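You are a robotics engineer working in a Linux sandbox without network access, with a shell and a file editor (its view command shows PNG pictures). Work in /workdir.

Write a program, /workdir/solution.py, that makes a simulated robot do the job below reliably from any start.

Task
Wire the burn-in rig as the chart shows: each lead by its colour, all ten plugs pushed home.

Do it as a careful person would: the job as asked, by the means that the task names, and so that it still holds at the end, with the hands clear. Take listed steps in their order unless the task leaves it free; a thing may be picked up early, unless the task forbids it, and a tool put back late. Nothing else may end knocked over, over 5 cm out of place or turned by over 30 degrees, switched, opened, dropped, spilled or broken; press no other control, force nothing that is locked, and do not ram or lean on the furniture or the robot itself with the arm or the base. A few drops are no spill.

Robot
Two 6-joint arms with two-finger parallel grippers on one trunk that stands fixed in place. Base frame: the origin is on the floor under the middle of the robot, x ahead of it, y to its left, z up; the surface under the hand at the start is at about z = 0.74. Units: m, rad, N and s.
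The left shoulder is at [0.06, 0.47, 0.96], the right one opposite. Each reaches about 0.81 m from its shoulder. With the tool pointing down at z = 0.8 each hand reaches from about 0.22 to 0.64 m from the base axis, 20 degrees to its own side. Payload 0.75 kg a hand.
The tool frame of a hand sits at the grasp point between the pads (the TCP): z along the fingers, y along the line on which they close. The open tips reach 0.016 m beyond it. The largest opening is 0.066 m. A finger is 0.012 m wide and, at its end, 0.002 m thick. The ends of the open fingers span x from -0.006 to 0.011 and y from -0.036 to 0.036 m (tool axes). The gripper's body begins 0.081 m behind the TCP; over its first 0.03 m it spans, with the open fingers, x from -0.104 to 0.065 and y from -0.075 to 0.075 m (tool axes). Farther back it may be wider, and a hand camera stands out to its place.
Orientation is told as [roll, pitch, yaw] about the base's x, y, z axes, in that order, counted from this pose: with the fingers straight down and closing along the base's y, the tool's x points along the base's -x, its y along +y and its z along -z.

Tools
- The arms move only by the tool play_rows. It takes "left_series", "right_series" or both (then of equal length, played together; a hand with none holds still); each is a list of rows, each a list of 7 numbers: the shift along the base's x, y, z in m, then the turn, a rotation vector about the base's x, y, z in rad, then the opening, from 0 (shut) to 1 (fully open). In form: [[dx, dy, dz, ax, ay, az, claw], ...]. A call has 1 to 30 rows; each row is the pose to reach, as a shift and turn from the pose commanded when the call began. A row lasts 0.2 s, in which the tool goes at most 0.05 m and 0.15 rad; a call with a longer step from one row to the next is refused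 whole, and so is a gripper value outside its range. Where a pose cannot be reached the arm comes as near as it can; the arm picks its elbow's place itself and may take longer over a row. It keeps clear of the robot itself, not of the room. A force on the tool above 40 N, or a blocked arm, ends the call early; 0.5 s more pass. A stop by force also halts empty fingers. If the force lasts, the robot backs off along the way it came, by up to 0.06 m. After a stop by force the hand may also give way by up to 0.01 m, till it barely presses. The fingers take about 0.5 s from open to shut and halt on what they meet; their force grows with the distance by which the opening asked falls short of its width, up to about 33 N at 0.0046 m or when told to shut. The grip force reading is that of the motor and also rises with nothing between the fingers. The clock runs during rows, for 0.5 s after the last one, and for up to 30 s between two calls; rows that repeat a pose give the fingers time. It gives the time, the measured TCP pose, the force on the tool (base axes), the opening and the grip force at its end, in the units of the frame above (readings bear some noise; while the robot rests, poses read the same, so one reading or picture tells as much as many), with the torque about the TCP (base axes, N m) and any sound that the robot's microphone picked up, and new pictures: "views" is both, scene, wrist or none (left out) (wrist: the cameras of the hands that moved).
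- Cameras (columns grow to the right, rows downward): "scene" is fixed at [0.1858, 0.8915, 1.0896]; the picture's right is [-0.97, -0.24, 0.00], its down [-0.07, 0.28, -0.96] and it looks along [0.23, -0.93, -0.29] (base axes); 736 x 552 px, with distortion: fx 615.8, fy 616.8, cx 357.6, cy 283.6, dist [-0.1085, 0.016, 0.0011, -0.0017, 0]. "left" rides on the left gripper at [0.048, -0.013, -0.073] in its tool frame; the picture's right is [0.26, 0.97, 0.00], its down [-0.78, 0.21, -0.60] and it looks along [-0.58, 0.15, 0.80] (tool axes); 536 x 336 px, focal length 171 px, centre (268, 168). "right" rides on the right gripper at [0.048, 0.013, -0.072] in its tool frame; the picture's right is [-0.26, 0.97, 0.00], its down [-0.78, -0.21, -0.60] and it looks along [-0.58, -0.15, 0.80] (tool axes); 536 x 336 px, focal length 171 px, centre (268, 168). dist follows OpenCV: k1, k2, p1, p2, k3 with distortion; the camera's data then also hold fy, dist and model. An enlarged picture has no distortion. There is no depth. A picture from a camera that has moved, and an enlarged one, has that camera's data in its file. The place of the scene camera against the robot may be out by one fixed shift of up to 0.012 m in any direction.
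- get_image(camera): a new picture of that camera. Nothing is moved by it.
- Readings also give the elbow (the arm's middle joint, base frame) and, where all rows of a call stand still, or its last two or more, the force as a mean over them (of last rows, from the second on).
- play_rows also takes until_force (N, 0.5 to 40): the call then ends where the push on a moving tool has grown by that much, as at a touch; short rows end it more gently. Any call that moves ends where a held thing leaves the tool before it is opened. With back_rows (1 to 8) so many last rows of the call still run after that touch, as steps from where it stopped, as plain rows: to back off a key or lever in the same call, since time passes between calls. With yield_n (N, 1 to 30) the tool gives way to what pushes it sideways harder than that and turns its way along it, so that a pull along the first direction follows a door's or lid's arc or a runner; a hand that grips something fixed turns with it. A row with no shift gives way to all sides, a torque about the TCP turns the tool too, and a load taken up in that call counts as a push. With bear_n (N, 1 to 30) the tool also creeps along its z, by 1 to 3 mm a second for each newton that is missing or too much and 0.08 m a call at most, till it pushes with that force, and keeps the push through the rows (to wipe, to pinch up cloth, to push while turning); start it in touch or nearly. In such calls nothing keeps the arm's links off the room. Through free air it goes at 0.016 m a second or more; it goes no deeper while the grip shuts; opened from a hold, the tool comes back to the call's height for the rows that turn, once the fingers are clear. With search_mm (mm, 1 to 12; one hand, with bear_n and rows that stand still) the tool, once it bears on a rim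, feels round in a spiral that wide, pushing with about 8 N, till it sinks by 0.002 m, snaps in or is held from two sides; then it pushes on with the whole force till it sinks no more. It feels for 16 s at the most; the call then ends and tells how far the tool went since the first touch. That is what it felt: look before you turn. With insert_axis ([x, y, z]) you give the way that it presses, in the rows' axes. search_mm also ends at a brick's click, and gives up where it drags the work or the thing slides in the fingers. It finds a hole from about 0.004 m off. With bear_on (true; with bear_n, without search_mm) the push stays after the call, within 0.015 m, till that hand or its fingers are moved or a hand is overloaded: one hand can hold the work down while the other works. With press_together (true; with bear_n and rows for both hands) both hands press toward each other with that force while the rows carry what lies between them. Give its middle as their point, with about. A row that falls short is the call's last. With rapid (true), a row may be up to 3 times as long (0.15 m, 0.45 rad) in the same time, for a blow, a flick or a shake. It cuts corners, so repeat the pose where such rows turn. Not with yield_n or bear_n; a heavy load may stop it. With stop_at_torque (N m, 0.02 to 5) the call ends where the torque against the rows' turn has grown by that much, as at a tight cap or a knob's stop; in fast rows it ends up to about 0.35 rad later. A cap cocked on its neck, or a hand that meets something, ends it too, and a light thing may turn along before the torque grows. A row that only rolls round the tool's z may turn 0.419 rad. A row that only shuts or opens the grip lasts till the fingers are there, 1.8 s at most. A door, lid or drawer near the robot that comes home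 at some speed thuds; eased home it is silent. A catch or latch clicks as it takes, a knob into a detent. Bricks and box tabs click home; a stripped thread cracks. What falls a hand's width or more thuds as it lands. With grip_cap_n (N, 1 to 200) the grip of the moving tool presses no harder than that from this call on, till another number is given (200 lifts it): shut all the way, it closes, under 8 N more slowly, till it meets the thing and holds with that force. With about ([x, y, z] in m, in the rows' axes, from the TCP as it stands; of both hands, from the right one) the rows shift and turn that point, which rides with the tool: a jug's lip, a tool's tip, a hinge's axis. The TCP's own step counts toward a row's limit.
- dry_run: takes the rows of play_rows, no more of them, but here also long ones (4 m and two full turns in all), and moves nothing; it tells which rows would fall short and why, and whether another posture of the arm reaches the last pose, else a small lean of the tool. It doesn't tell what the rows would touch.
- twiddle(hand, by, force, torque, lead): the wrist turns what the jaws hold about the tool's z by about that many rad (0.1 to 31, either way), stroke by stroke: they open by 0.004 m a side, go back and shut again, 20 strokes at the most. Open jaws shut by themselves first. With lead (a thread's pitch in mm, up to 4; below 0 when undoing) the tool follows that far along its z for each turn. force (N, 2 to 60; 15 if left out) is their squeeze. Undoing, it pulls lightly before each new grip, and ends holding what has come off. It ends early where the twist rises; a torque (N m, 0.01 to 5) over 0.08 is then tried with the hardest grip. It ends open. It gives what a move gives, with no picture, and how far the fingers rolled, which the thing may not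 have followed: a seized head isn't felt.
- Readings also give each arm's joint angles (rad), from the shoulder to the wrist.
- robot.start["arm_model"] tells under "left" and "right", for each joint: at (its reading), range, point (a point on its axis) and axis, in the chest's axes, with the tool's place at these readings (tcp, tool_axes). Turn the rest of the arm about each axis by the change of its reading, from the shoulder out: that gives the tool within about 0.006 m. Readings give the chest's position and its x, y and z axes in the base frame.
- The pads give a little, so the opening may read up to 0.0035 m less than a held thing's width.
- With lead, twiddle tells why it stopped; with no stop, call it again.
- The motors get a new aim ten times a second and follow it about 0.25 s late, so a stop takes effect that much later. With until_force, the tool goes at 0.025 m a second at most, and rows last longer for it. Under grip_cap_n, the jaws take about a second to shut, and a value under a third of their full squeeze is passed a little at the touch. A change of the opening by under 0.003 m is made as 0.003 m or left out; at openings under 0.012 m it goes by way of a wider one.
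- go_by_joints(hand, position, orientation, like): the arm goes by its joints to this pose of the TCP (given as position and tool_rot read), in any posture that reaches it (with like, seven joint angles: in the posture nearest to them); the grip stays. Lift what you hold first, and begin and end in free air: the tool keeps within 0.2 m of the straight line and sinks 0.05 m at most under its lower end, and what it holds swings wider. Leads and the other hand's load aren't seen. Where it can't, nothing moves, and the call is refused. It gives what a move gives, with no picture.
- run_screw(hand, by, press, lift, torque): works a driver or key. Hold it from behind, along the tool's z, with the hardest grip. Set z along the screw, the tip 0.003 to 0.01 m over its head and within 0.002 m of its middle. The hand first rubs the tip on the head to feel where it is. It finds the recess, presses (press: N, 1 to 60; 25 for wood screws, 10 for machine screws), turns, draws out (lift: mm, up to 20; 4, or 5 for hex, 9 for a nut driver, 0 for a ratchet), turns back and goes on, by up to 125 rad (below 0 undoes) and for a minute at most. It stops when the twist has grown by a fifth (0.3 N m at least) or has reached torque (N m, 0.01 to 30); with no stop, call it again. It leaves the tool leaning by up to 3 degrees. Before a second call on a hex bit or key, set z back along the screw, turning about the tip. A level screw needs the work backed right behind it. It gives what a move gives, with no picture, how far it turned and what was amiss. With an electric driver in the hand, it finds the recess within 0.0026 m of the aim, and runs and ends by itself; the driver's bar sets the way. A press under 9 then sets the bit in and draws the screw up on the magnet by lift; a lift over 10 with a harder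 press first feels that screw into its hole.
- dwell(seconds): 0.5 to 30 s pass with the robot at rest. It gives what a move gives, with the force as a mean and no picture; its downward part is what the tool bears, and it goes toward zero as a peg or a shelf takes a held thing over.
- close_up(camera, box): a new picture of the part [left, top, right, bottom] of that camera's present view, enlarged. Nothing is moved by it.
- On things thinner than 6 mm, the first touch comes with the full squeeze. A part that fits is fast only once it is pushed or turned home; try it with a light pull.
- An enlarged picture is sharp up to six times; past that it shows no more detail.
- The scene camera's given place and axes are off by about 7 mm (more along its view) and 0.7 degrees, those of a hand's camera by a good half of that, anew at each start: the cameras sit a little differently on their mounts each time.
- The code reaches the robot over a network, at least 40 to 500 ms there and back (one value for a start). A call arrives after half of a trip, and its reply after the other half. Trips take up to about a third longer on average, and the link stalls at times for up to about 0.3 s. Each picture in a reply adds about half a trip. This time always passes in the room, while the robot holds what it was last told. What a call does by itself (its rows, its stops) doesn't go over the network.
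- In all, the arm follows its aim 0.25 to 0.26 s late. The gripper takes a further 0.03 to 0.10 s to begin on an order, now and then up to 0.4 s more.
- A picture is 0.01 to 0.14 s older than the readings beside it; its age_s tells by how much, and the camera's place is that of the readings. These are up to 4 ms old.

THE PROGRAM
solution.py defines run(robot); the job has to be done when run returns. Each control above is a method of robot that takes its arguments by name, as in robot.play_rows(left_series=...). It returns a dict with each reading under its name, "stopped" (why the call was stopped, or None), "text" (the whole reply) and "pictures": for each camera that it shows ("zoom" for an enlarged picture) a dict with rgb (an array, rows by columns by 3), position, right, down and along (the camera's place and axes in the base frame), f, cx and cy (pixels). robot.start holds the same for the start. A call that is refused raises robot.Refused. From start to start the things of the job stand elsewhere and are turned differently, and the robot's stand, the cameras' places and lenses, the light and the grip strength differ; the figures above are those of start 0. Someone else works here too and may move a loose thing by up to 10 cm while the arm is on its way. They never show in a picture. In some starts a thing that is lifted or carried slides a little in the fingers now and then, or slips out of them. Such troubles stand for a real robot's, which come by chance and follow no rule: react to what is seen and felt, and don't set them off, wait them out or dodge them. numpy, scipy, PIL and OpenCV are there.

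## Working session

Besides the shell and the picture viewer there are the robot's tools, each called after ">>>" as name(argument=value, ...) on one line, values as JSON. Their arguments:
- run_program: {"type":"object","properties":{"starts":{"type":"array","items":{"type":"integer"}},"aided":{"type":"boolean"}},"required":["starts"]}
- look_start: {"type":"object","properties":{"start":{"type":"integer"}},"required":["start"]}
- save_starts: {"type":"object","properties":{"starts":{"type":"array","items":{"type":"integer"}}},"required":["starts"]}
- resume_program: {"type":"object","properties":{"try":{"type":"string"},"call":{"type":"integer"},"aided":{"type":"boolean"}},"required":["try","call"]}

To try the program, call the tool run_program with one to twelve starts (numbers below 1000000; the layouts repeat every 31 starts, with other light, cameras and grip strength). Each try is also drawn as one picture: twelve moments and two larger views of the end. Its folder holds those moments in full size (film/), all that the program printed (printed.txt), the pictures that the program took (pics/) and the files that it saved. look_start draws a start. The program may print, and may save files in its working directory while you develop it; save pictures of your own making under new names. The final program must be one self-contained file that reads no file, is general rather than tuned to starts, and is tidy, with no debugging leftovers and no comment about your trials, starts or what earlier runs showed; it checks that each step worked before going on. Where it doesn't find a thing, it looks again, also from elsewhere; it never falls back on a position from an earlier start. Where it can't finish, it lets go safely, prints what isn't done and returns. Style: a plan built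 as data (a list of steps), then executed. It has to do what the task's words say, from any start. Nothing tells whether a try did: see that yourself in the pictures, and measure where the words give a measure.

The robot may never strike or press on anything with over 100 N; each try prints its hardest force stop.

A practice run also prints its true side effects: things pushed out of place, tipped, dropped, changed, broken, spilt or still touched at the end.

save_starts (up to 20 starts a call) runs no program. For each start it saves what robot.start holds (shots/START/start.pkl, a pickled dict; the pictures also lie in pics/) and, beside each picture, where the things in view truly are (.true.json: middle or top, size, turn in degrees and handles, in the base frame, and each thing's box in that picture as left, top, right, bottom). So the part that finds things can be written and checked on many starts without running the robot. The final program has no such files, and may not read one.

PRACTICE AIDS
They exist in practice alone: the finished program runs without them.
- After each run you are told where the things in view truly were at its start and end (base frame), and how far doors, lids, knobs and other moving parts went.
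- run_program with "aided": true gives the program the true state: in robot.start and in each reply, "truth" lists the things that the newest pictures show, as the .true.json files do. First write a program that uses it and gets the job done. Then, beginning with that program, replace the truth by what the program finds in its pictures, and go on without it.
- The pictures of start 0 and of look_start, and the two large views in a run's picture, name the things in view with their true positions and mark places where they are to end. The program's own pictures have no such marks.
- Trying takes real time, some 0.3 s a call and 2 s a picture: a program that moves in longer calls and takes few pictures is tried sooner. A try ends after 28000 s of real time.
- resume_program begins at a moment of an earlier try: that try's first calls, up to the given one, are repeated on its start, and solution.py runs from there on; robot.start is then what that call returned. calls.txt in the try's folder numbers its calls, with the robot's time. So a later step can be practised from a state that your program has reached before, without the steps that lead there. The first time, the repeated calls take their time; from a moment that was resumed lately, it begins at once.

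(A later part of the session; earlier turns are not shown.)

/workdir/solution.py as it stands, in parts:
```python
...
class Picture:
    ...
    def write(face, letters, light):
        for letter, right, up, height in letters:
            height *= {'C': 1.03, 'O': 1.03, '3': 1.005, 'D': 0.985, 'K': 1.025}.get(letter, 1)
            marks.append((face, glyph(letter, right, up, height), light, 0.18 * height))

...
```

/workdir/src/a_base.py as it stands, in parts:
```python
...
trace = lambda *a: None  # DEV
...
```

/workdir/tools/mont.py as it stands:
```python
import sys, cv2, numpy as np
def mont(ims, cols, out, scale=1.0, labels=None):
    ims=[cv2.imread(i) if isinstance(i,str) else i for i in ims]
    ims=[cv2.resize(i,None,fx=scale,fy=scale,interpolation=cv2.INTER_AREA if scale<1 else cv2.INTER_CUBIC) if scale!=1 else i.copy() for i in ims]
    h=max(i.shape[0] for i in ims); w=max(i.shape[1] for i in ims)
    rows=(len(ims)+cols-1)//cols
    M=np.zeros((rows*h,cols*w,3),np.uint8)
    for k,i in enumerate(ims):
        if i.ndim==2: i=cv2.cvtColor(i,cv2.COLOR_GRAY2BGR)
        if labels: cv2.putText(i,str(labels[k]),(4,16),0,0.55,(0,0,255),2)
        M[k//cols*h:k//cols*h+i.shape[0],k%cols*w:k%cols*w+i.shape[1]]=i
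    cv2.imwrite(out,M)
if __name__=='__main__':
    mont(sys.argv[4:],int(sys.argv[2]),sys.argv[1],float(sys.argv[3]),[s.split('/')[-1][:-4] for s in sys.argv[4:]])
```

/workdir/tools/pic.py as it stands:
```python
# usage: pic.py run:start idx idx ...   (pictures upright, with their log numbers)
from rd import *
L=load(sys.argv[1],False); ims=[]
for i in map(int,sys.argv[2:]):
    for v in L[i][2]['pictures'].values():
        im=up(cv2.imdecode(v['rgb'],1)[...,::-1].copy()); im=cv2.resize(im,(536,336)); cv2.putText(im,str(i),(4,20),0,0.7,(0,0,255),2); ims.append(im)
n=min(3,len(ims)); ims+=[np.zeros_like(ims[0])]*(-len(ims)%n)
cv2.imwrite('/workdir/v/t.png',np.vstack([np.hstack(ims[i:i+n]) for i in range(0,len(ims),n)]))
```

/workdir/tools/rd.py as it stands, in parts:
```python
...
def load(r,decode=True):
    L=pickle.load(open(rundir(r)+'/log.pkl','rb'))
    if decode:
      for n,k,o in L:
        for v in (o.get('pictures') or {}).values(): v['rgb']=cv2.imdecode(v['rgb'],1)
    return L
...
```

>>> run_program(starts=[0,1,2,4,7,8,9,15,21,26,27,30])

```text
start 0: the program ran to its end; ended at 4391 s after 2194 calls; force stops 32, the hardest at 43 N; side effects: none; picture: runs/015_start0/film.png
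truly, at the start (base frame, m): red lead middle [0.349, 0.078, 0.743]; red plug middle [0.357, 0.35, 0.746], turned -1.0 degrees; red plug middle [0.342, -0.193, 0.746], turned 179.0 degrees; yellow lead middle [0.492, 0.168, 0.743]; yellow plug middle [0.496, 0.4, 0.746], turned -1.0 degrees; yellow plug middle [0.487, -0.063, 0.746], turned 179.0 degrees; green lead middle [0.279, -0.013, 0.743]; green plug middle [0.296, 0.258, 0.746], turned -4.0 degrees; green plug middle [0.262, -0.284, 0.746], turned 176.0 degrees; blue lead middle [0.445, -0.116, 0.743]; blue plug middle [0.463, 0.155, 0.746], turned -4.0 degrees; blue plug middle [0.427, -0.387, 0.746], turned 176.0 degrees; white lead middle [0.406, 0.089, 0.742]; white plug middle [0.444, 0.444, 0.746], turned -6.0 degrees; white plug middle [0.367, -0.266, 0.746], turned 174.0 degrees
truly, at the end (base frame, m): red lead middle [0.367, 0.198, 0.751]; red plug middle [0.493, 0.335, 0.769], turned -89.0 degrees; red plug middle [0.493, 0.051, 0.77], turned -93.0 degrees; yellow lead middle [0.393, 0.11, 0.755]; yellow plug middle [0.493, 0.225, 0.77], turned -90.0 degrees; yellow plug middle [0.38, 0.007, 0.76], turned 179.0 degrees; green lead middle [0.359, -0.029, 0.752]; green plug middle [0.493, 0.01, 0.77], turned -94.0 degrees; green plug middle [0.492, -0.125, 0.769], turned -89.0 degrees; blue lead middle [0.375, -0.065, 0.755]; blue plug middle [0.493, 0.092, 0.769], turned -90.0 degrees; blue plug middle [0.492, -0.235, 0.769], turned -89.0 degrees; white lead middle [0.35, 0.216, 0.75]; white plug middle [0.493, 0.435, 0.77], turned -90.0 degrees; white plug middle [0.494, -0.034, 0.77], turned -91.0 degrees
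Not done: plug the yellow lead into SOURCE 1
Not done: see the white plug home in POWER DC
Not done: see the red plug home in DOCK A
Not done: see the yellow plug home in SOURCE 1
Not done: see the blue plug home in SOURCE 2
Not done: see the red plug home in SOURCE 3
Not done: see the green plug home in SOURCE 4
Not done: see the white plug home in SOURCE DC
3 of 10 plugs are home.

start 1: the program ran to its end; ended at 6311 s after 3109 calls; force stops 20, the hardest at 42 N; side effects: none; picture: runs/015_start1/film.png
truly, at the start (base frame, m): red lead middle [0.258, 0.078, 0.743]; red plug middle [0.265, 0.348, 0.746], turned -2.0 degrees; red plug middle [0.244, -0.191, 0.746], turned -176.0 degrees; yellow lead middle [0.433, -0.017, 0.743]; yellow plug middle [0.418, 0.214, 0.746], turned 4.0 degrees; yellow plug middle [0.447, -0.248, 0.746], turned -176.0 degrees; green lead middle [0.263, -0.114, 0.743]; green plug middle [0.22, 0.149, 0.746], turned -6.0 degrees; green plug middle [0.315, -0.377, 0.746], turned -170.0 degrees; blue lead middle [0.36, 0.024, 0.743]; blue plug middle [0.348, 0.288, 0.746], turned -2.0 degrees; blue plug middle [0.37, -0.236, 0.746], turned 162.0 degrees; white lead middle [0.367, 0.039, 0.743]; white plug middle [0.427, 0.389, 0.746], turned -8.0 degrees; white plug middle [0.316, -0.312, 0.746], turned 172.0 degrees
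truly, at the end (base frame, m): red lead middle [0.319, 0.132, 0.752]; red plug middle [0.443, 0.285, 0.77], turned -90.0 degrees; red plug middle [0.443, -0.001, 0.77], turned -88.0 degrees; yellow lead middle [0.373, 0.084, 0.765]; yellow plug middle [0.443, 0.174, 0.77], turned -87.0 degrees; yellow plug middle [0.442, 0.085, 0.769], turned -94.0 degrees; green lead middle [0.304, -0.103, 0.752]; green plug middle [0.443, -0.041, 0.77], turned -93.0 degrees; green plug middle [0.443, -0.175, 0.77], turned -89.0 degrees; blue lead middle [0.337, -0.084, 0.752]; blue plug middle [0.371, 0.061, 0.749], turned -104.0 degrees; blue plug middle [0.443, -0.285, 0.77], turned -91.0 degrees; white lead middle [0.306, 0.126, 0.75]; white plug middle [0.443, 0.385, 0.769], turned -90.0 degrees; white plug middle [0.444, -0.084, 0.769], turned -81.0 degrees
Not done: plug the blue lead into SOURCE 2
Not done: see the blue plug home in SOURCE 2
9 of 10 plugs are home.

start 2: the program ran to its end; ended at 3487 s after 1763 calls; force stops 25, the hardest at 43 N; side effects: none; picture: runs/015_start2/film.png
truly, at the start (base frame, m): red lead middle [0.317, 0.114, 0.743]; red plug middle [0.334, 0.385, 0.746], turned -4.0 degrees; red plug middle [0.273, -0.151, 0.748], turned 158.0 degrees; yellow lead middle [0.419, 0.092, 0.743]; yellow plug middle [0.404, 0.323, 0.746], turned 4.0 degrees; yellow plug middle [0.427, -0.139, 0.746], turned -179.0 degrees; green lead middle [0.259, -0.135, 0.743]; green plug middle [0.251, 0.136, 0.746], turned 2.0 degrees; green plug middle [0.266, -0.407, 0.746], turned -178.0 degrees; blue lead middle [0.446, -0.159, 0.743]; blue plug middle [0.448, 0.113, 0.746], turned 0.0 degrees; blue plug middle [0.444,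 -0.43, 0.746], turned 180.0 degrees; white lead middle [0.293, -0.042, 0.742]; white plug middle [0.238, 0.311, 0.746], turned 9.0 degrees; white plug middle [0.348, -0.394, 0.746], turned -171.0 degrees
truly, at the end (base frame, m): red lead middle [0.318, 0.147, 0.751]; red plug middle [0.443, 0.285, 0.769], turned -90.0 degrees; red plug middle [0.443, 0.001, 0.77], turned -93.0 degrees; yellow lead middle [0.325, 0.14, 0.754]; yellow plug middle [0.443, 0.175, 0.77], turned -91.0 degrees; yellow plug middle [0.443, 0.084, 0.77], turned -88.0 degrees; green lead middle [0.303, -0.114, 0.753]; green plug middle [0.443, -0.043, 0.77], turned -86.0 degrees; green plug middle [0.443, -0.175, 0.77], turned -88.0 degrees; blue lead middle [0.331, -0.129, 0.751]; blue plug middle [0.443, 0.042, 0.77], turned -90.0 degrees; blue plug middle [0.443, -0.286, 0.77], turned -87.0 degrees; white lead middle [0.318, 0.118, 0.753]; white plug middle [0.444, 0.385, 0.77], turned -89.0 degrees; white plug middle [0.443, -0.084, 0.77], turned -89.0 degrees
10 of 10 plugs are home.

start 4: the program ran to its end; ended at 4216 s after 2549 calls; force stops 10, the hardest at 40 N; side effects: none; picture: runs/015_start4/film.png
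truly, at the start (base frame, m): red lead middle [0.382, 0.028, 0.743]; red plug middle [0.413, 0.298, 0.746], turned -7.0 degrees; red plug middle [0.351, -0.242, 0.746], turned 173.0 degrees; yellow lead middle [0.465, 0.103, 0.743]; yellow plug middle [0.488, 0.334, 0.746], turned -2.0 degrees; yellow plug middle [0.429, -0.125, 0.746], turned 171.0 degrees; green lead middle [0.291, 0.01, 0.743]; green plug middle [0.301, 0.281, 0.746], turned -2.0 degrees; green plug middle [0.281, -0.262, 0.746], turned 178.0 degrees; blue lead middle [0.42, -0.116, 0.743]; blue plug middle [0.413, 0.155, 0.746], turned 2.0 degrees; blue plug middle [0.428, -0.388, 0.746], turned -178.0 degrees; white lead middle [0.436, -0.158, 0.744]; white plug middle [0.256, 0.065, 0.746], turned 84.0 degrees; white plug middle [0.452, -0.498, 0.746], turned 179.0 degrees
truly, at the end (base frame, m): red lead middle [0.379, 0.069, 0.751]; red plug middle [0.493, 0.234, 0.77], turned -89.0 degrees; red plug middle [0.493, -0.051, 0.77], turned -87.0 degrees; yellow lead middle [0.427, 0.023, 0.772]; yellow plug middle [0.5, 0.144, 0.75], turned -118.0 degrees; yellow plug middle [0.493, 0.033, 0.77], turned -89.0 degrees; green lead middle [0.37, -0.116, 0.754]; green plug middle [0.493, -0.092, 0.77], turned -91.0 degrees; green plug middle [0.493, -0.225, 0.77], turned -89.0 degrees; blue lead middle [0.371, -0.135, 0.751]; blue plug middle [0.352, 0.104, 0.756], turned -15.0 degrees; blue plug middle [0.493, -0.335, 0.77], turned -91.0 degrees; white lead middle [0.404, -0.104, 0.751]; white plug middle [0.494, -0.134, 0.77], turned 90.0 degrees
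Not done: plug the yellow lead into DOCK B
Not done: plug the blue lead into SOURCE 2
Not done: plug the white lead into POWER DC
Not done: see the white plug home in POWER DC
Not done: see the yellow plug home in DOCK B
Not done: see the blue plug home in SOURCE 2
7 of 10 plugs are home.

start 7: the program ran to its end; ended at 2178 s after 1232 calls; force stops 2, the hardest at 40 N; side effects: none; picture: runs/015_start7/film.png
truly, at the start (base frame, m): red lead middle [0.277, 0.046, 0.743]; red plug middle [0.261, 0.317, 0.746], turned 2.0 degrees; red plug middle [0.287, -0.224, 0.746], turned -177.0 degrees; yellow lead middle [0.403, 0.012, 0.744]; yellow plug middle [0.419, 0.242, 0.746], turned -4.0 degrees; yellow plug middle [0.384, -0.218, 0.746], turned -180.0 degrees; green lead middle [0.306, -0.181, 0.743]; green plug middle [0.253, 0.085, 0.746], turned 15.0 degrees; green plug middle [0.346, -0.45, 0.746], turned -172.0 degrees; blue lead middle [0.398, -0.104, 0.743]; blue plug middle [0.34, 0.158, 0.746], turned 20.0 degrees; blue plug middle [0.444, -0.371, 0.746], turned -168.0 degrees; white lead middle [0.398, 0.079, 0.754]; white plug middle [0.328, 0.421, 0.746], turned 17.0 degrees; white plug middle [0.51, -0.227, 0.805], turned -125.0 degrees
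truly, at the end (base frame, m): red lead middle [0.325, 0.117, 0.753]; red plug middle [0.443, 0.284, 0.77], turned -89.0 degrees; red plug middle [0.442, -0.001, 0.77], turned -87.0 degrees; yellow lead middle [0.364, 0.066, 0.755]; yellow plug middle [0.443, 0.175, 0.769], turned -89.0 degrees; yellow plug middle [0.443, 0.083, 0.77], turned -87.0 degrees; green lead middle [0.321, -0.101, 0.755]; green plug middle [0.351, -0.176, 0.752], turned -108.0 degrees; green plug middle [0.443, -0.174, 0.769], turned -91.0 degrees; blue lead middle [0.329, -0.115, 0.752]; blue plug middle [0.443, 0.043, 0.77], turned -94.0 degrees; blue plug middle [0.443, -0.284, 0.769], turned -92.0 degrees; white lead middle [0.341, 0.113, 0.753]; white plug middle [0.444, 0.385, 0.77], turned -90.0 degrees; white plug middle [0.444, -0.084, 0.769], turned -89.0 degrees
Not done: plug the green lead into SOURCE 4
Not done: see the green plug home in SOURCE 4
9 of 10 plugs are home.

start 8: the program ran to its end; ended at 6291 s after 3441 calls; force stops 36, the hardest at 60 N; side effects: none; picture: runs/015_start8/film.png
truly, at the start (base frame, m): red lead middle [0.266, 0.032, 0.743]; red plug middle [0.285, 0.301, 0.746], turned -5.0 degrees; red plug middle [0.242, -0.238, 0.746], turned 175.0 degrees; yellow lead middle [0.434, 0.116, 0.743]; yellow plug middle [0.436, 0.348, 0.746], turned 0.0 degrees; yellow plug middle [0.445, -0.115, 0.746], turned -175.0 degrees; green lead middle [0.247, -0.051, 0.743]; green plug middle [0.264, 0.219, 0.748], turned 5.0 degrees; green plug middle [0.219, -0.321, 0.746], turned 175.0 degrees; blue lead middle [0.405, 0.053, 0.743]; blue plug middle [0.383, 0.323, 0.746], turned 2.0 degrees; blue plug middle [0.428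, -0.217, 0.746], turned -176.0 degrees; white lead middle [0.403, 0.101, 0.744]; white plug middle [0.417, 0.454, 0.746], turned -3.0 degrees; white plug middle [0.377, -0.252, 0.746], turned 177.0 degrees
truly, at the end (base frame, m): red lead middle [0.262, 0.178, 0.747]; red plug middle [0.443, 0.285, 0.77], turned -90.0 degrees; red plug middle [0.324, 0.025, 0.748], turned -84.0 degrees; yellow lead middle [0.33, 0.137, 0.757]; yellow plug middle [0.443, 0.175, 0.77], turned -91.0 degrees; yellow plug middle [0.443, 0.083, 0.77], turned -87.0 degrees; green lead middle [0.31, -0.082, 0.751]; green plug middle [0.443, -0.043, 0.77], turned -86.0 degrees; green plug middle [0.443, -0.174, 0.769], turned -92.0 degrees; blue lead middle [0.33, -0.087, 0.749]; blue plug middle [0.367, 0.124, 0.751], turned -15.0 degrees; blue plug middle [0.443, -0.284, 0.77], turned -93.0 degrees; white lead middle [0.31, 0.133, 0.749]; white plug middle [0.443, 0.385, 0.77], turned -91.0 degrees; white plug middle [0.444, -0.084, 0.77], turned -90.0 degrees
Not done: plug the blue lead into SOURCE 2
Not done: plug the red lead into SOURCE 3
Not done: see the blue plug home in SOURCE 2
Not done: see the red plug home in SOURCE 3
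8 of 10 plugs are home.

start 9: the program ran to its end; ended at 2602 s after 1495 calls; force stops 11, the hardest at 45 N; side effects: none; picture: runs/015_start9/film.png
truly, at the start (base frame, m): red lead middle [0.376, 0.158, 0.743]; red plug middle [0.341, 0.427, 0.746], turned 8.0 degrees; red plug middle [0.416, -0.11, 0.746], turned -175.0 degrees; yellow lead middle [0.437, -0.045, 0.743]; yellow plug middle [0.443, 0.186, 0.746], turned -1.0 degrees; yellow plug middle [0.431, -0.277, 0.746], turned 179.0 degrees; green lead middle [0.242, -0.002, 0.743]; green plug middle [0.242, 0.269, 0.746], turned 0.0 degrees; green plug middle [0.242, -0.274, 0.746], turned -180.0 degrees; blue lead middle [0.404, -0.021, 0.743]; blue plug middle [0.435, 0.248, 0.746], turned -8.0 degrees; blue plug middle [0.364, -0.289, 0.746], turned 175.0 degrees; white lead middle [0.377, -0.052, 0.742]; white plug middle [0.337, 0.301, 0.746], turned 7.0 degrees; white plug middle [0.421, -0.403, 0.746], turned -175.0 degrees
truly, at the end (base frame, m): red lead middle [0.329, 0.173, 0.753]; red plug middle [0.443, 0.285, 0.77], turned -91.0 degrees; red plug middle [0.442, 0.002, 0.77], turned -95.0 degrees; yellow lead middle [0.353, 0.064, 0.758]; yellow plug middle [0.443, 0.174, 0.77], turned -87.0 degrees; yellow plug middle [0.443, 0.083, 0.77], turned -88.0 degrees; green lead middle [0.305, -0.105, 0.752]; green plug middle [0.443, -0.041, 0.77], turned -94.0 degrees; blue lead middle [0.365, -0.074, 0.753]; blue plug middle [0.442, 0.041, 0.771], turned -88.0 degrees; blue plug middle [0.443, -0.284, 0.77], turned -94.0 degrees; white lead middle [0.33, 0.116, 0.75]; white plug middle [0.444, 0.385, 0.769], turned -89.0 degrees; white plug middle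 [0.359, -0.141, 0.746], turned 26.0 degrees
Not done: plug the white lead into SOURCE DC
Not done: see the white plug home in SOURCE DC
9 of 10 plugs are home.

start 15: the program ran to its end; ended at 154 s after 79 calls; force stops 0; side effects: none; picture: runs/015_start15/film.png
truly, at the start (base frame, m): red lead middle [0.311, 0.057, 0.743]; red plug middle [0.331, 0.328, 0.746], turned -4.0 degrees; red plug middle [0.29, -0.214, 0.746], turned 176.0 degrees; yellow lead middle [0.415, 0.067, 0.744]; yellow plug middle [0.407, 0.297, 0.746], turned -2.0 degrees; yellow plug middle [0.393, -0.16, 0.748], turned 165.0 degrees; green lead middle [0.241, -0.083, 0.743]; green plug middle [0.24, 0.189, 0.746], turned 0.0 degrees; green plug middle [0.241, -0.354, 0.746], turned -180.0 degrees; blue lead middle [0.401, -0.058, 0.743]; blue plug middle [0.442, 0.206, 0.746], turned 5.0 degrees; blue plug middle [0.352, -0.324, 0.746], turned 171.0 degrees; white lead middle [0.397, -0.094, 0.743]; white plug middle [0.347, 0.259, 0.746], turned 7.0 degrees; white plug middle [0.449, -0.447, 0.746], turned -169.0 degrees; wiring chart middle [0.796, -0.174, 0.873], turned -82.0 degrees
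truly, at the end (base frame, m): red lead middle [0.311, 0.057, 0.743]; red plug middle [0.331, 0.328, 0.746], turned -4.0 degrees; red plug middle [0.29, -0.214, 0.746], turned 176.0 degrees; yellow lead middle [0.415, 0.067, 0.744]; yellow plug middle [0.407, 0.297, 0.746], turned -2.0 degrees; yellow plug middle [0.393, -0.16, 0.748], turned 165.0 degrees; green lead middle [0.241, -0.083, 0.743]; green plug middle [0.24, 0.189, 0.746], turned 0.0 degrees; green plug middle [0.241, -0.354, 0.746], turned -180.0 degrees; blue lead middle [0.401, -0.058, 0.743]; blue plug middle [0.442, 0.206, 0.746], turned 5.0 degrees; blue plug middle [0.352, -0.324, 0.746], turned 171.0 degrees; white lead middle [0.397, -0.094, 0.743]; white plug middle [0.347, 0.259, 0.746], turned 7.0 degrees; white plug middle [0.449, -0.447, 0.746], turned -169.0 degrees
Not done: read the chart
0 of 10 plugs are home.

start 21: the program ran to its end; ended at 123 s after 79 calls; force stops 0; side effects: none; picture: runs/015_start21/film.png
truly, at the start (base frame, m): red lead middle [0.269, 0.068, 0.743]; red plug middle [0.322, 0.334, 0.746], turned -12.0 degrees; red plug middle [0.215, -0.198, 0.746], turned 169.0 degrees; yellow lead middle [0.414, 0.029, 0.743]; yellow plug middle [0.419, 0.26, 0.746], turned -1.0 degrees; yellow plug middle [0.409, -0.203, 0.746], turned 179.0 degrees; green lead middle [0.252, -0.032, 0.743]; green plug middle [0.266, 0.202, 0.746], turned -42.0 degrees; green plug middle [0.231, -0.267, 0.746], turned 141.0 degrees; blue lead middle [0.386, -0.195, 0.743]; blue plug middle [0.348, 0.074, 0.748], turned 6.0 degrees; blue plug middle [0.42, -0.465, 0.746], turned -174.0 degrees; white lead middle [0.343, -0.049, 0.742]; white plug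 middle [0.375, 0.306, 0.746], turned -5.0 degrees; white plug middle [0.311, -0.404, 0.746], turned 175.0 degrees
truly, at the end (base frame, m): red lead middle [0.269, 0.068, 0.743]; red plug middle [0.322, 0.334, 0.746], turned -12.0 degrees; red plug middle [0.215, -0.198, 0.746], turned 169.0 degrees; yellow lead middle [0.414, 0.029, 0.743]; yellow plug middle [0.419, 0.26, 0.746], turned -1.0 degrees; yellow plug middle [0.409, -0.203, 0.746], turned 179.0 degrees; green lead middle [0.252, -0.032, 0.743]; green plug middle [0.266, 0.202, 0.746], turned -42.0 degrees; green plug middle [0.231, -0.267, 0.746], turned 141.0 degrees; blue lead middle [0.386, -0.195, 0.743]; blue plug middle [0.348, 0.074, 0.748], turned 6.0 degrees; blue plug middle [0.42, -0.465, 0.746], turned -174.0 degrees; white lead middle [0.343, -0.049, 0.742]; white plug middle [0.375, 0.306, 0.746], turned -5.0 degrees; white plug middle [0.311, -0.404, 0.746], turned 175.0 degrees
Not done: read the chart
0 of 10 plugs are home.

start 26: the program ran to its end; ended at 1653 s after 956 calls; force stops 3, the hardest at 40 N; side effects: none; picture: runs/015_start26/film.png
truly, at the start (base frame, m): red lead middle [0.225, 0.025, 0.743]; red plug middle [0.199, 0.295, 0.746], turned 5.0 degrees; red plug middle [0.251, -0.246, 0.746], turned -175.0 degrees; yellow lead middle [0.379, 0.048, 0.743]; yellow plug middle [0.388, 0.279, 0.746], turned -2.0 degrees; yellow plug middle [0.369, -0.183, 0.746], turned 178.0 degrees; green lead middle [0.189, -0.106, 0.743]; green plug middle [0.193, -0.377, 0.746], turned -179.0 degrees; blue lead middle [0.307, -0.072, 0.743]; blue plug middle [0.297, 0.199, 0.746], turned 2.0 degrees; blue plug middle [0.317, -0.344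, 0.746], turned -178.0 degrees; white lead middle [0.328, 0.005, 0.742]; white plug middle [0.295, 0.36, 0.746], turned 5.0 degrees; white plug middle [0.36, -0.35, 0.746], turned -175.0 degrees
truly, at the end (base frame, m): red lead middle [0.279, 0.063, 0.753]; red plug middle [0.393, 0.235, 0.77], turned -90.0 degrees; red plug middle [0.393, -0.05, 0.77], turned -88.0 degrees; yellow lead middle [0.304, 0.019, 0.761]; yellow plug middle [0.393, 0.124, 0.769], turned -87.0 degrees; yellow plug middle [0.393, 0.034, 0.77], turned -89.0 degrees; green lead middle [0.259, -0.132, 0.754]; green plug middle [0.393, -0.092, 0.77], turned -90.0 degrees; green plug middle [0.394, -0.225, 0.77], turned -90.0 degrees; blue lead middle [0.293, -0.156, 0.749]; blue plug middle [0.396, 0.029, 0.75], turned -26.0 degrees; blue plug middle [0.393, -0.335, 0.77], turned -90.0 degrees; white lead middle [0.265, 0.076, 0.748]; white plug middle [0.394, 0.335, 0.77], turned -90.0 degrees; white plug middle [0.394, -0.134, 0.77], turned -89.0 degrees
Not done: plug the blue lead into SOURCE 2
Not done: see the blue plug home in SOURCE 2
9 of 10 plugs are home.

start 27: the program ran to its end; ended at 134 s after 79 calls; force stops 0; side effects: none; picture: runs/015_start27/film.png
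truly, at the start (base frame, m): red lead middle [0.398, 0.118, 0.744]; red plug middle [0.357, 0.386, 0.746], turned 8.0 degrees; red plug middle [0.438, -0.15, 0.75], turned -175.0 degrees; yellow lead middle [0.395, 0.008, 0.744]; yellow plug middle [0.397, 0.239, 0.746], turned 3.0 degrees; yellow plug middle [0.392, -0.224, 0.746], turned 180.0 degrees; green lead middle [0.293, -0.181, 0.743]; green plug middle [0.267, 0.089, 0.746], turned 5.0 degrees; green plug middle [0.319, -0.452, 0.746], turned -175.0 degrees; blue lead middle [0.443, -0.161, 0.743]; blue plug middle [0.448, 0.11, 0.746], turned -1.0 degrees; blue plug middle [0.437, -0.433, 0.746], turned 179.0 degrees; white lead middle [0.416, -0.165, 0.742]; white plug middle [0.435, 0.19, 0.746], turned 1.0 degrees; white plug middle [0.395, -0.521, 0.746], turned 177.0 degrees
truly, at the end (base frame, m): red lead middle [0.398, 0.118, 0.744]; red plug middle [0.357, 0.386, 0.746], turned 8.0 degrees; red plug middle [0.438, -0.15, 0.75], turned -175.0 degrees; yellow lead middle [0.395, 0.008, 0.744]; yellow plug middle [0.397, 0.239, 0.746], turned 3.0 degrees; yellow plug middle [0.392, -0.224, 0.746], turned 180.0 degrees; green lead middle [0.293, -0.181, 0.743]; green plug middle [0.267, 0.089, 0.746], turned 5.0 degrees; green plug middle [0.319, -0.452, 0.746], turned -175.0 degrees; blue lead middle [0.443, -0.161, 0.743]; blue plug middle [0.448, 0.11, 0.746], turned -1.0 degrees; blue plug middle [0.437, -0.433, 0.746], turned 179.0 degrees; white lead middle [0.416, -0.165, 0.742]; white plug middle [0.435, 0.19, 0.746], turned 1.0 degrees; white plug middle [0.395, -0.521, 0.746], turned 177.0 degrees
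Not done: read the chart
0 of 10 plugs are home.

start 30: the program ran to its end; ended at 1621 s after 1014 calls; force stops 3, the hardest at 40 N; side effects: none; picture: runs/015_start30/film.png
truly, at the start (base frame, m): red lead middle [0.394, 0.098, 0.743]; red plug middle [0.353, 0.365, 0.746], turned 8.0 degrees; red plug middle [0.446, -0.168, 0.749], turned -166.0 degrees; yellow lead middle [0.419, -0.059, 0.744]; yellow plug middle [0.444, 0.171, 0.746], turned 2.0 degrees; yellow plug middle [0.384, -0.287, 0.746], turned 175.0 degrees; green lead middle [0.261, -0.033, 0.743]; green plug middle [0.228, 0.237, 0.746], turned 7.0 degrees; green plug middle [0.293, -0.302, 0.746], turned -173.0 degrees; blue lead middle [0.443, -0.202, 0.743]; blue plug middle [0.423, 0.068, 0.746], turned 8.0 degrees; blue plug middle [0.46, -0.473, 0.746], turned -176.0 degrees; white lead middle [0.353, -0.139, 0.742]; white plug middle [0.32, 0.217, 0.746], turned 5.0 degrees; white plug middle [0.385, -0.494, 0.746], turned -175.0 degrees
truly, at the end (base frame, m): red lead middle [0.348, 0.083, 0.758]; red plug middle [0.443, 0.235, 0.77], turned -92.0 degrees; red plug middle [0.443, -0.049, 0.77], turned -93.0 degrees; yellow lead middle [0.332, -0.073, 0.756]; yellow plug middle [0.309, 0.077, 0.75], turned 93.0 degrees; yellow plug middle [0.346, -0.18, 0.754], turned -154.0 degrees; green lead middle [0.304, -0.16, 0.752]; green plug middle [0.443, -0.093, 0.77], turned -88.0 degrees; green plug middle [0.443, -0.225, 0.77], turned -89.0 degrees; blue lead middle [0.386, -0.191, 0.751]; blue plug middle [0.443, -0.007, 0.77], turned -93.0 degrees; blue plug middle [0.443, -0.335, 0.77], turned -89.0 degrees; white lead middle [0.337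, 0.062, 0.751]; white plug middle [0.444, 0.335, 0.77], turned 90.0 degrees; white plug middle [0.443, -0.134, 0.77], turned -89.0 degrees
Not done: plug the yellow lead into SOURCE 1
Not done: plug the yellow lead into DOCK B
Not done: see the yellow plug home in DOCK B
Not done: see the yellow plug home in SOURCE 1
8 of 10 plugs are home.
```

```bash
cd /workdir && cat > tools/ins.py <<'EOF'
import sys,re,glob,numpy as np,collections
np.set_printoptions(precision=1,suppress=True,linewidth=200)
def vec(s): return np.array([float(x) for x in s.split()])
R=[]
for f in sorted(glob.glob(f'/workdir/runs/{int(sys.argv[1]):03d}_*/trace.txt')):
    s=f.split('start')[1].split('/')[0]; cur=None
    for l in open(f):
        t=float(l.split()[0]); w=l.split(None,2)[2]
        if w.startswith('TRY'): who=w[4:].strip()
        if w.startswith('GRIP'): lean=re.search(r'\((\w+) (\w+) ([\d.]+) ([\d.]+)',w).groups()
        if w.startswith('before'): cur=dict(s=s,who=who,lean=lean,t=t,side=w.split()[1],b=vec(re.search(r'\[(.*?)\]',w)[1]),press=[],probe=[]); R.append(cur)
        if w.startswith('press'): cur['press'].append((int(w.split()[1]),int(w.split()[2]),'snap' in w,t-cur['t'],'force on' in w or 'passed' in w,w)); cur['t']=t
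        if w.startswith('PROBE'): cur['probe'].append((w.split()[1],float(w.split()[2]),*map(vec,re.findall(r'\[(.*?)\]',w))))
if __name__=='__main__':
    print(len(R))
    for wd in (3,6):
      for white in (0,1):
        r=[x for x in R if x['press'][0][1]==wd and x['who'].startswith('white')==white]
        print(wd,white,len(r),'first',sum(x['press'][0][2] for x in r),'second',sum(len(x['press'])>1 and x['press'][1][2] for x in r),'of',sum(len(x['press'])>1 for x in r),'t',np.median([x['press'][0][3] for x in r]))
    for tag in ('in','in2','out'):
      for white in (0,1):
       for side in ('left','right'):
        P=np.array([np.r_[p[2],p[3]] for x in R for p in x['probe'] if p[0]==tag and p[1]>0.6 and x['who'].startswith('white')==white and x['side']==side])
        if len(P): print(tag,white,side,len(P),'flex',np.median(P,0)[:6],'plug',np.median(P,0)[6:],'sd',P.std(0)[6:])
    c=collections.defaultdict(lambda:[0,0])
    for x in R: c[x['s']][0]+=1; c[x['s']][1]+=x['press'][-1][2]
    print(dict(c))
EOF
python tools/ins.py 15
```

```text
410
3 0 194 first 25 second 10 of 68 t 18.0
3 1 18 first 6 second 1 of 12 t 17.5
6 0 182 first 18 second 11 of 85 t 18.0
6 1 16 first 7 second 2 of 8 t 18.0
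in 0 left 12 flex [-0.1  0.1  0.1 -0.3  1.1 -0.1] plug [ 0.3 -0.2  0.2 19.5 29.1 -7.5] sd [ 0.3  0.1  0.2  8.4 20.  17.2]
in 0 right 18 flex [ 0.   0.   0.   0.6  0.4 -0.2] plug [  0.5   0.3   0.2 -12.5  18.9  15.3] sd [ 0.4  0.2  0.3  7.7 20.8 13.7]
in 1 left 5 flex [-0.1 -0.2  0.2  4.2  1.4  2.9] plug [ 0.4 -0.3  0.3 14.1 -7.6 13. ] sd [ 0.3  0.1  0.2  9.6 24.4  6.7]
in 1 right 5 flex [-0.1  0.   0.2 -0.2 -2.2 -0.3] plug [  0.5   0.1  -0.1 -38.3   3.3   3.3] sd [  3.1   0.9   2.9  23.6 316.7  80.2]
in2 0 left 9 flex [-0.2  0.1  0.   0.3 -0.5  0.3] plug [ 0.2 -0.3  0.2 21.7 24.5 -6.6] sd [ 0.3  0.2  0.1  9.4 17.9 21.9]
in2 0 right 5 flex [ 0.   0.1  0.1  0.  -2.3 -0.6] plug [ 0.5  0.3  0.2 -2.6 11.2 15.1] sd [ 0.1  0.1  0.2  9.2 35.1  5.9]
in2 1 left 2 flex [ 0.1  0.1  0.5  2.7 -2.4  0.6] plug [ 0.9 -0.4  0.1 32.4  6.8 25.7] sd [ 0.2  0.1  0.1 10.5  8.9 18.7]
out 0 left 127 flex [-0.3  0.2  0.2 -0.2 -0.3  0.3] plug [ -5.2  -0.3   0.1  18.7  13.8 -13.9] sd [ 1.5  1.8  1.2 20.3 61.3 33.3]
out 0 right 45 flex [ 0.1  0.1  0.   0.6  1.1 -0.5] plug [ -4.7   0.1   0.3 -19.8  21.6  39.6] sd [ 1.3  1.   0.4 17.4 41.2 26.1]
out 1 left 2 flex [-0.1 -0.1  0.2  1.9 -2.3  0.5] plug [ -3.5  -0.3  -0.6  25.7 -68.2  10.8] sd [ 0.4  0.1  0.1 16.5  3.2 14.4]
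out 1 right 1 flex [ 0.   0.1 -0.1  1.9  1.6  0.7] plug [ 9.5  2.5  4.3 -5.8 29.4 32.8] sd [0. 0. 0. 0. 0. 0.]
{'0': [58, 9], '1': [110, 10], '2': [54, 10], '26': [12, 9], '30': [15, 8], '4': [16, 7], '7': [24, 9], '8': [91, 8], '9': [30, 10]}
```

```bash
cd /workdir/tools && cat > ins2.py <<'EOF'
from ins import *
P=np.array([p[3] for x in R for p in x['probe'] if p[0]=='out' and p[1]>0.6 and not x['who'].startswith('white')])
h,e=np.histogram(P[:,0],np.arange(-10,1,0.5))
for n,a in zip(h,e):
    m=(P[:,0]>=a)&(P[:,0]<a+.5)
    if n: print(a,n,np.median(P[m],0),P[m].std(0))
# per (start, socket): sequence of outcomes
d=collections.OrderedDict()
for x in R: d.setdefault((x['s'],x['who']),[]).append(x)
for k,v in d.items():
    if k[0] in('0','1','2','8','7'): print(k,v[0]['side'],v[0]['lean'][2:],''.join(('S' if x['press'][0][2] else 's' if x['press'][-1][2] else '.' if len(x['press'])==1 else ':') for x in v))
EOF
python ins2.py 15
```

```text
-10.0 1 [ -9.7   3.3  -8.3 -18.9  15.4 -45. ] [0. 0. 0. 0. 0. 0.]
-9.5 1 [ -9.4 -10.9  -2.5  -4.9  81.  -47. ] [0. 0. 0. 0. 0. 0.]
-8.5 3 [ -8.5  -0.9  -1.   -7.9 -15.9   8.3] [ 0.1  5.3  2.3 14.3 10.5 12.6]
-8.0 7 [ -7.8  -1.4  -0.9  16.8 -34.3  -8.4] [  0.1   3.    1.6  29.9 110.7  58.8]
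-7.5 6 [ -7.3  -1.1  -0.9   1.5 -20.7 -32. ] [ 0.1  3.9  1.3 36.7 94.7 29.5]
-7.0 6 [ -6.8  -0.3  -0.2  25.1   9.1 -25.4] [ 0.1  0.6  0.5 30.4 26.3 33.1]
-6.5 15 [-6.2 -0.5  0.  15.6 -8.7 20.1] [  0.1   0.5   1.   44.3 106.7  47.3]
-6.0 25 [ -5.8  -0.2   0.4  24.6  43.2 -13.1] [ 0.1  0.3  0.4 35.9 44.9 34.8]
-5.5 20 [-5.2 -0.1  0.2 21.5 30.4 -7.8] [ 0.1  0.3  0.4 23.4 43.  31.1]
-5.0 22 [-4.8 -0.1  0.1 14.1 10.7 18.8] [ 0.1  0.3  0.3 21.2 40.7 32.5]
-4.5 28 [-4.3 -0.2  0.1 11.6 -0.2  0. ] [ 0.2  0.3  0.4 14.1 41.3 33.3]
-4.0 21 [-3.9 -0.2  0.3 16.1 14.4 -1.9] [ 0.2  0.2  0.3 11.3 24.3 34.4]
-3.5 9 [-3.4  0.1  0.5 -1.3 51.1  7.3] [ 0.1  0.3  0.4 16.4 49.4 35.1]
-3.0 4 [ -2.8   0.    0.2 -10.3  43.1  26. ] [ 0.1  0.2  0.2 11.7 22.6 32. ]
-2.5 1 [ -2.2   0.5   0.2  28.1  70.7 -11.7] [0. 0. 0. 0. 0. 0.]
-1.5 2 [ -1.4  -0.3   0.3   8.6  37.4 -20.9] [ 0.1  0.1  0.3  6.7 37.1 26.4]
('0', 'yellow DOCK B') left ('14.00', '0.45') S
('0', 'blue SOURCE 2') left ('14.00', '0.27') ::.::::::..:::::::.:::::::.s
('0', 'white POWER DC') left ('14.00', '0.35') s
('0', 'blue DOCK D') right ('14.00', '0.45') S
('0', 'red SOURCE 3') left ('14.00', '0.45') :::.::.S
('0', 'red DOCK A') left ('14.00', '0.45') S
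('0', 'green SOURCE 4') left ('14.00', '0.45') ...::.:...:S
('0', 'green DOCK C') right ('14.00', '0.35') S
('0', 'white SOURCE DC') right ('11.00', '0.45') S
('0', 'yellow SOURCE 1') left ('19.00', '0.45') ::::
('1', 'yellow SOURCE 1') left ('14.00', '0.35') .S
('1', 'white POWER DC') left ('14.00', '0.35') s
('1', 'yellow DOCK B') left ('14.00', '0.45') S
('1', 'blue SOURCE 2') left ('14.00', '0.45') ::.:..:.........:...:.......:...:......:.............:....................::...................:
('1', 'blue DOCK D') right ('14.00', '0.45') SS
('1', 'white SOURCE DC') right ('14.00', '0.45') ::.S
('1', 'green DOCK C') right ('14.00', '0.45') s
('1', 'red DOCK A') left ('14.00', '0.45') s
('1', 'red SOURCE 3') right ('14.00', '0.45') s
('1', 'green SOURCE 4') right ('14.00', '0.45') S
('2', 'blue SOURCE 2') left ('14.00', '0.35') :s
('2', 'blue DOCK D') right ('14.00', '0.35') .s
('2', 'yellow SOURCE 1') left ('11.00', '0.45') .s
('2', 'yellow DOCK B') left ('19.00', '0.62') S
('2', 'white SOURCE DC') right ('14.00', '0.45') ::s
('2', 'red DOCK A') left ('14.00', '0.45') S
('2', 'red SOURCE 3') right ('11.00', '0.45') :::s
('2', 'green DOCK C') right ('14.00', '0.45') s
('2', 'green SOURCE 4') left ('14.00', '0.55') :..::..:.:::::.:.:...::::..:.:.::.:.s
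('2', 'white POWER DC') left ('14.00', '0.27') S
('7', 'white SOURCE DC') right ('14.00', '0.45') S
('7', 'blue DOCK D') right ('14.00', '0.27') s
('7', 'yellow DOCK B') left ('11.00', '0.35') s
('7', 'yellow SOURCE 1') left ('14.00', '0.62') S
('7', 'green DOCK C') right ('14.00', '0.45') S
('7', 'blue SOURCE 2') left ('11.00', '0.45') S
('7', 'white POWER DC') left ('14.00', '0.35') S
('7', 'red SOURCE 3') right ('14.00', '0.45') S
('7', 'red DOCK A') left ('14.00', '0.45') S
('7', 'green SOURCE 4') left ('14.00', '0.55') ::....:...:...:
('8', 'yellow SOURCE 1') left ('14.00', '0.45') S
('8', 'yellow DOCK B') left ('19.00', '0.62') s
('8', 'blue SOURCE 2') left ('14.00', '0.35') :::.:.
('8', 'white SOURCE DC') right ('14.00', '0.45') S
('8', 'blue DOCK D') right ('14.00', '0.35') S
('8', 'red SOURCE 3') right ('14.00', '0.45') .:::..:..:..::.....:::..::..::::..::..:::.:.:..:.:..::.:.:::.:...::.::
('8', 'red DOCK A') left ('14.00', '0.45') s
('8', 'green DOCK C') right ('14.00', '0.45') S
('8', 'white POWER DC') left ('14.00', '0.35') S
('8', 'green SOURCE 4') left ('14.00', '0.55') ::....:s
```

```bash
cd /workdir && grep -v -E "spot|sight|held|label|REACH" runs/015_start1/trace.txt | awk '/TRY blue SOURCE 2/{c++} c==1' | head -42 | cut -c1-200
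```

```text
 403 #208 TRY blue SOURCE 2
 407 #212 GRIP [-109.2 305.1 5.6] 84.25 (left direct 14.00 0.45 0 0 12.00) 12.08 False
 418 #214 lowered [-1.7 -0.3 0.3 -2.9 4.7 -1.6]
 425 #214 gripped 20.40
 428 #214 STOP stopped in row 12 (left hand): the arm was blocked (hand on something outside); the commanded pose is now the measured one
 428 #214 INSERT FAILED 20.60
 441 #214 laid 20.90 [10.2 8.9 10.9 1. -9.1 11.4]
```

```bash
cd /workdir && grep -v -E "spot|sight|label|REACH" runs/015_start8/trace.txt | awk '/TRY red SOURCE 3/{c++} c==1' | head -32 | cut -c1-200; grep -v -E "spot|sight|label|REACH" runs/015_start2/trace.txt | awk '/TRY green SOURCE 4/{c++} c>=1' | grep -v held | head -24 | cut -c1-200
```

```text
1304 #794 TRY red SOURCE 3
1312 #807 GRIP [-218.1 -252.3 5.9] -96.27 (right relay 21.00 0.00 0 -0.11 12.00) 17.88 ([-168. -239. 6.] -90.00)
1329 #809 lowered [ 1.4 1.1 2.2 3.8 -10.3 -2.3]
1331 #809 gripped 19.20
1337 #809 laid 19.20 [-0. -1.2 -0.9 -3.8 0.9 -4.5]
1234 #620 TRY green SOURCE 4
1242 #625 GRIP [-212.1 171.2 5.1] 72.36 (left relay 21.00 0.00 0 0.11 7.00) 11.30 ([-144. 164. 6.] 90.00)
1257 #627 lowered [ 0.9 -1.5 4.5 -4.2 -7.8 2.7]
1259 #627 gripped 19.10
1266 #627 laid 19.10 [ 0.2 0.2 1. -0.5 0.1 -4. ]
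1269 #627 TRY green SOURCE 4
1272 #644 GRIP [-139.3 168. 5.2] 74.16 (left direct 14.00 0.55 0 0 12.00) 0.88 False
1287 #646 lowered [ 1.3 1.5 0.4 3.3 -1.9 4.4]
1289 #646 gripped 18.80
1305 #664 before left [-11. -0.5 0.5 -0.9 3. 1.6]
1323 #664 press 20 6  None [-13.1 8. 2.7] 18.80 ([0.0038, 0.002, 0.0008])
1323 #664 no snap [ -4. -0.4 0.3 16.9 37.9 -48.8]
1323 #673 PROBE out 0.42 flex [-0.6 0.4 -0. 0.4 11.7 2.2] plug [ -4.8 0. 0.2 15. 40.7 -47.1]
1340 #673 press 30 6  None [-14.1 4. 1. ] 18.80 ([0.0008, 0.0005, -0.0008])
1342 #673 STOP stopped in row 5 (left hand): the force on the tool passed its limit at 40 N (the readings are from after the stop); the commanded pose is now the measured one
1354 #683 before left [-10.6 -0.2 0.7 -3.4 -0.4 1.8]
1372 #683 press 20 6  None [-12.6 7.4 3.3] 18.80 ([0.0031, 0.0017, -0.0004])
1372 #683 no snap [ -4.7 -1.3 -0.8 21.1 25.1 -56.3]
1372 #692 PROBE out 0.56 flex [-0.6 0.5 0. -0.6 12.8 1.2] plug [ -5.9 -0.3 -0.3 21.8 -0.3 -13.6]
1388 #701 before left [-10.2 -0.9 -0.3 -6.1 1. -5.4]
1403 #701 press 20 3 : the force on the too None [-12.4 8.2 4.8] 18.80 ([0.0023, 0.0001, -0.0001])
1403 #701 no snap [ -5.7 -1.7 -1.1 21.4 45.1 -15.6]
1403 #711 PROBE out 0.61 flex [-0.8 0.2 0.3 0.1 15. 0.7] plug [-6.7 -0.8 -0.2 30.9 6.9 31.9]
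1419 #720 before left [-10.8 0.8 0.2 4.1 3.5 2.3]
```

```bash
cd /workdir && grep -v -E "spot|sight|label|REACH|held" runs/015_start8/trace.txt | awk '/TRY red SOURCE 3/{c++} c>=2' | head -30 | cut -c1-170; cd tools; python pic.py 15:2 663 664 672 673 710 711
```

```text
1340 #809 TRY red SOURCE 3
1343 #830 GRIP [-165.3 -248.8 5.3] -88.27 (right direct 14.00 0.45 0 0 12.00) 0.08 False
1357 #832 lowered [ 1.3 -1.8 8.4 -8.9 -0.4 -1.5]
1358 #832 gripped 18.70
1374 #849 before right [-8.3 -0.5 -0. 1.4 -5.6 -0.6]
1392 #849 press 20 3 ): it sank and bears a None [-14.1 -7.9 3.4] 19.00 ([0.0027, -0.001, -0.003])
1392 #849 no snap [ -5.9 0.9 -4. -29.6 62.1 51.6]
1392 #859 PROBE out 0.66 flex [ 0.1 -0.6 -0.1 -0. 2.6 0.5] plug [ -6.1 0.2 -0.7 -27.2 -104.3 37.1]
1406 #868 before right [-9.3 2. 0. 5. -5.4 5. ]
1425 #868 press 20 6 ): the force on the to None [-15.4 -7.5 4.3] 18.70 ([0.0059, -0.002, -0.0006])
1425 #868 no snap [ -2.9 -0.1 -1.1 -24.2 79.5 76.1]
1425 #878 PROBE out 0.77 flex [ 0.1 -0.3 -0.1 1.3 4.8 -0.5] plug [ -3.2 -0.3 0.3 -10.5 9.1 77.9]
1437 #878 press 30 6 ): the force on the to None [-14.2 -8.8 3.6] 18.70 ([0.0014, -0.0008, 0.0001])
1438 #882 INSERT FAILED 18.70
1452 #882 laid 18.70 [ 2. -0.9 7.6 -4.6 -6. 5.5]
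1455 #882 TRY red SOURCE 3
1458 #895 GRIP [-133. -231.3 5.4] -68.01 (right direct 14.00 0.45 0 0 12.00) 0.08 False
1471 #897 lowered [ 0.3 -0.5 11. -0.3 -2.9 -1.7]
1474 #897 NOT PICKED True
1474 #897 TRY red SOURCE 3
1477 #909 GRIP [-132.8 -231.4 5.4] -68.12 (right direct 11.00 0.45 0 0 12.00) 0.98 False
1490 #911 lowered [-0.5 0.8 11.1 2.6 1.1 -7.2]
1493 #911 NOT PICKED True
1493 #911 TRY red SOURCE 3
1496 #923 GRIP [-133. -231.6 5.4] -68.02 (right direct 19.00 0.45 0 0 12.00) 1.58 False
1510 #925 lowered [ 0.8 -0.3 0.8 3.1 -4. -5. ]
1512 #925 gripped 18.70
1527 #944 before right [-10.4 2.1 0.2 8.1 -2.9 2.8]
1545 #944 press 20 6  None [-12.9 -5.6 3. ] 18.70 ([0.0044, -0.0021, -0.0019])
1545 #944 no snap [ -4.1 -0.2 -2.8 -25.6 47.8 59.8]
```

View /workdir/v/t.png

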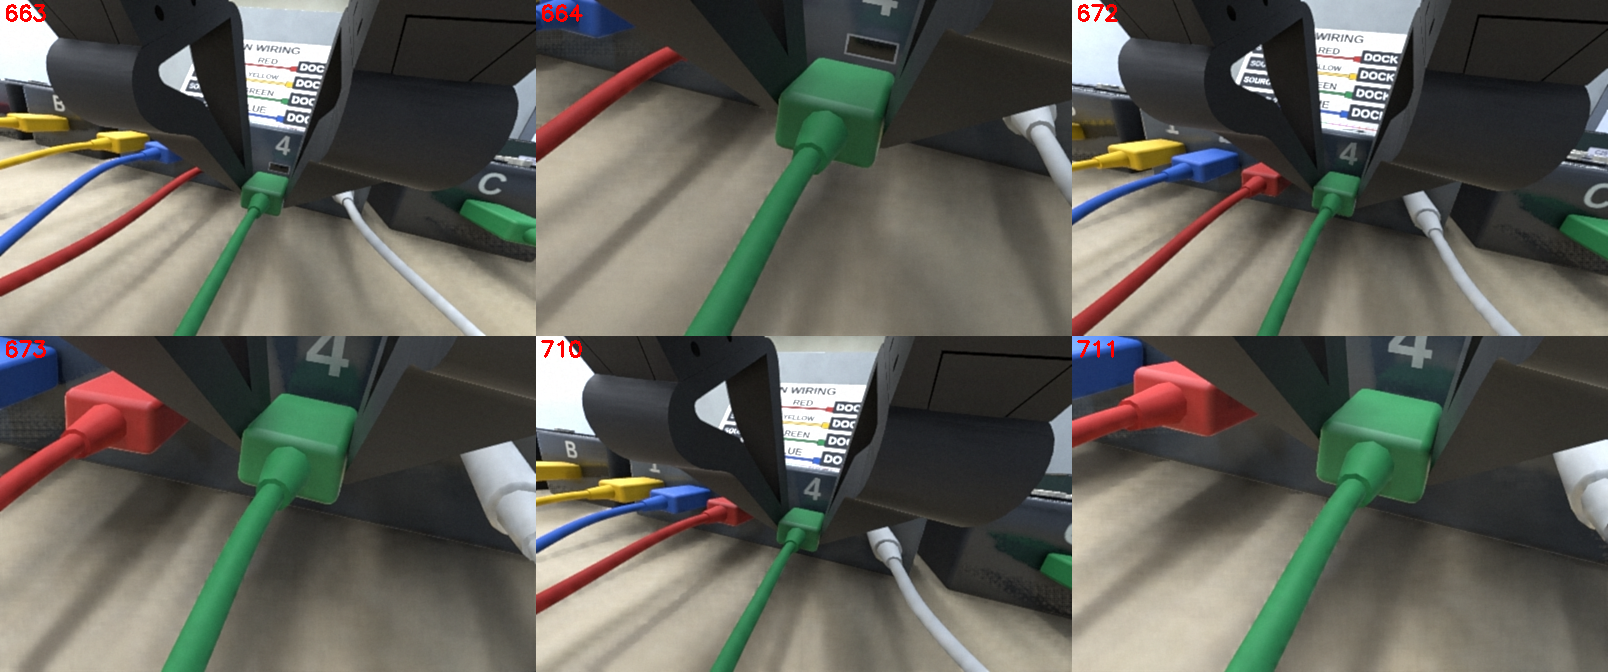

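```bash
cd /workdir/tools && python - <<'EOF'
from rd import *
for r,i0 in (('15:2',664),('15:8',849)):
    L=load(r,False)
    i=next(i for i in range(i0,len(L)) if 'search_mm' in L[i][1]); print(r,i,L[i][1]['insert_axis'],L[i-1][2]['left_joint angles'],L[i-1][2]['right_joint angles'])
EOF
cd /workdir; cp solution.py cache/dev_015.py; cat > tools/exp5.py <<'EOF'
import numpy as np, pickle
np.set_printoptions(precision=1,suppress=True,linewidth=250)
def run(robot):
    side='left'; ax=[1.0,0.0,0.0]; out=[]
    p0=np.array(robot.start[side+'_position']); r0=np.array(robot.start[side+'_tool_rot'])
    def go(step,rest=3,tag='',**kw):
        o=robot.play_rows(**{side+'_series':[[*map(float,step),0.0]]*rest},**kw)
        out.append(' '.join(map(str,(o['time'],tag,{k:v for k,v in kw.items() if k!='insert_axis'},(np.array(o[side+'_position'])-p0)*1000,(np.array(o[side+'_tool_rot'])-r0)*1000,np.array(o.get(side+'_mean force',[0,0,0])),np.array(o[side+'_wrist_force']),np.array(o[side+'_moment'])*100,o.get('heard',''),str(o['stopped'])[26:70]))))
        return o
    z=np.zeros(6)
    try:
        go(z,bear_n=20,search_mm=4,insert_axis=ax)
        for f in (10,15,20,25,30):
            o=go(z,rest=15,bear_n=f,insert_axis=ax,yield_n=1)
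            if o.get('heard'): break
    except robot.Refused as r: out.append('refused '+str(r))
    open('out.txt','w').write('\n'.join(out)+'\n')
EOF
cp tools/exp5.py solution.py
```

```text
15:2 671 [0.999999703837976, 0.0007696258574031792, 0.0] [1.138, 1.063, 0.0, 0.913, -0.768, 0.977, 1.511] [0.106, -0.368, 0.0, 2.117, -0.024, 1.388, 0.148]
15:8 857 [0.9998473999536601, -0.017469310401547703, 0.0] [0.052, -0.353, 0.0, 2.126, 0.101, 1.433, 0.14] [1.065, 0.937, 0.0, 1.054, -0.559, 0.946, 1.274]
```

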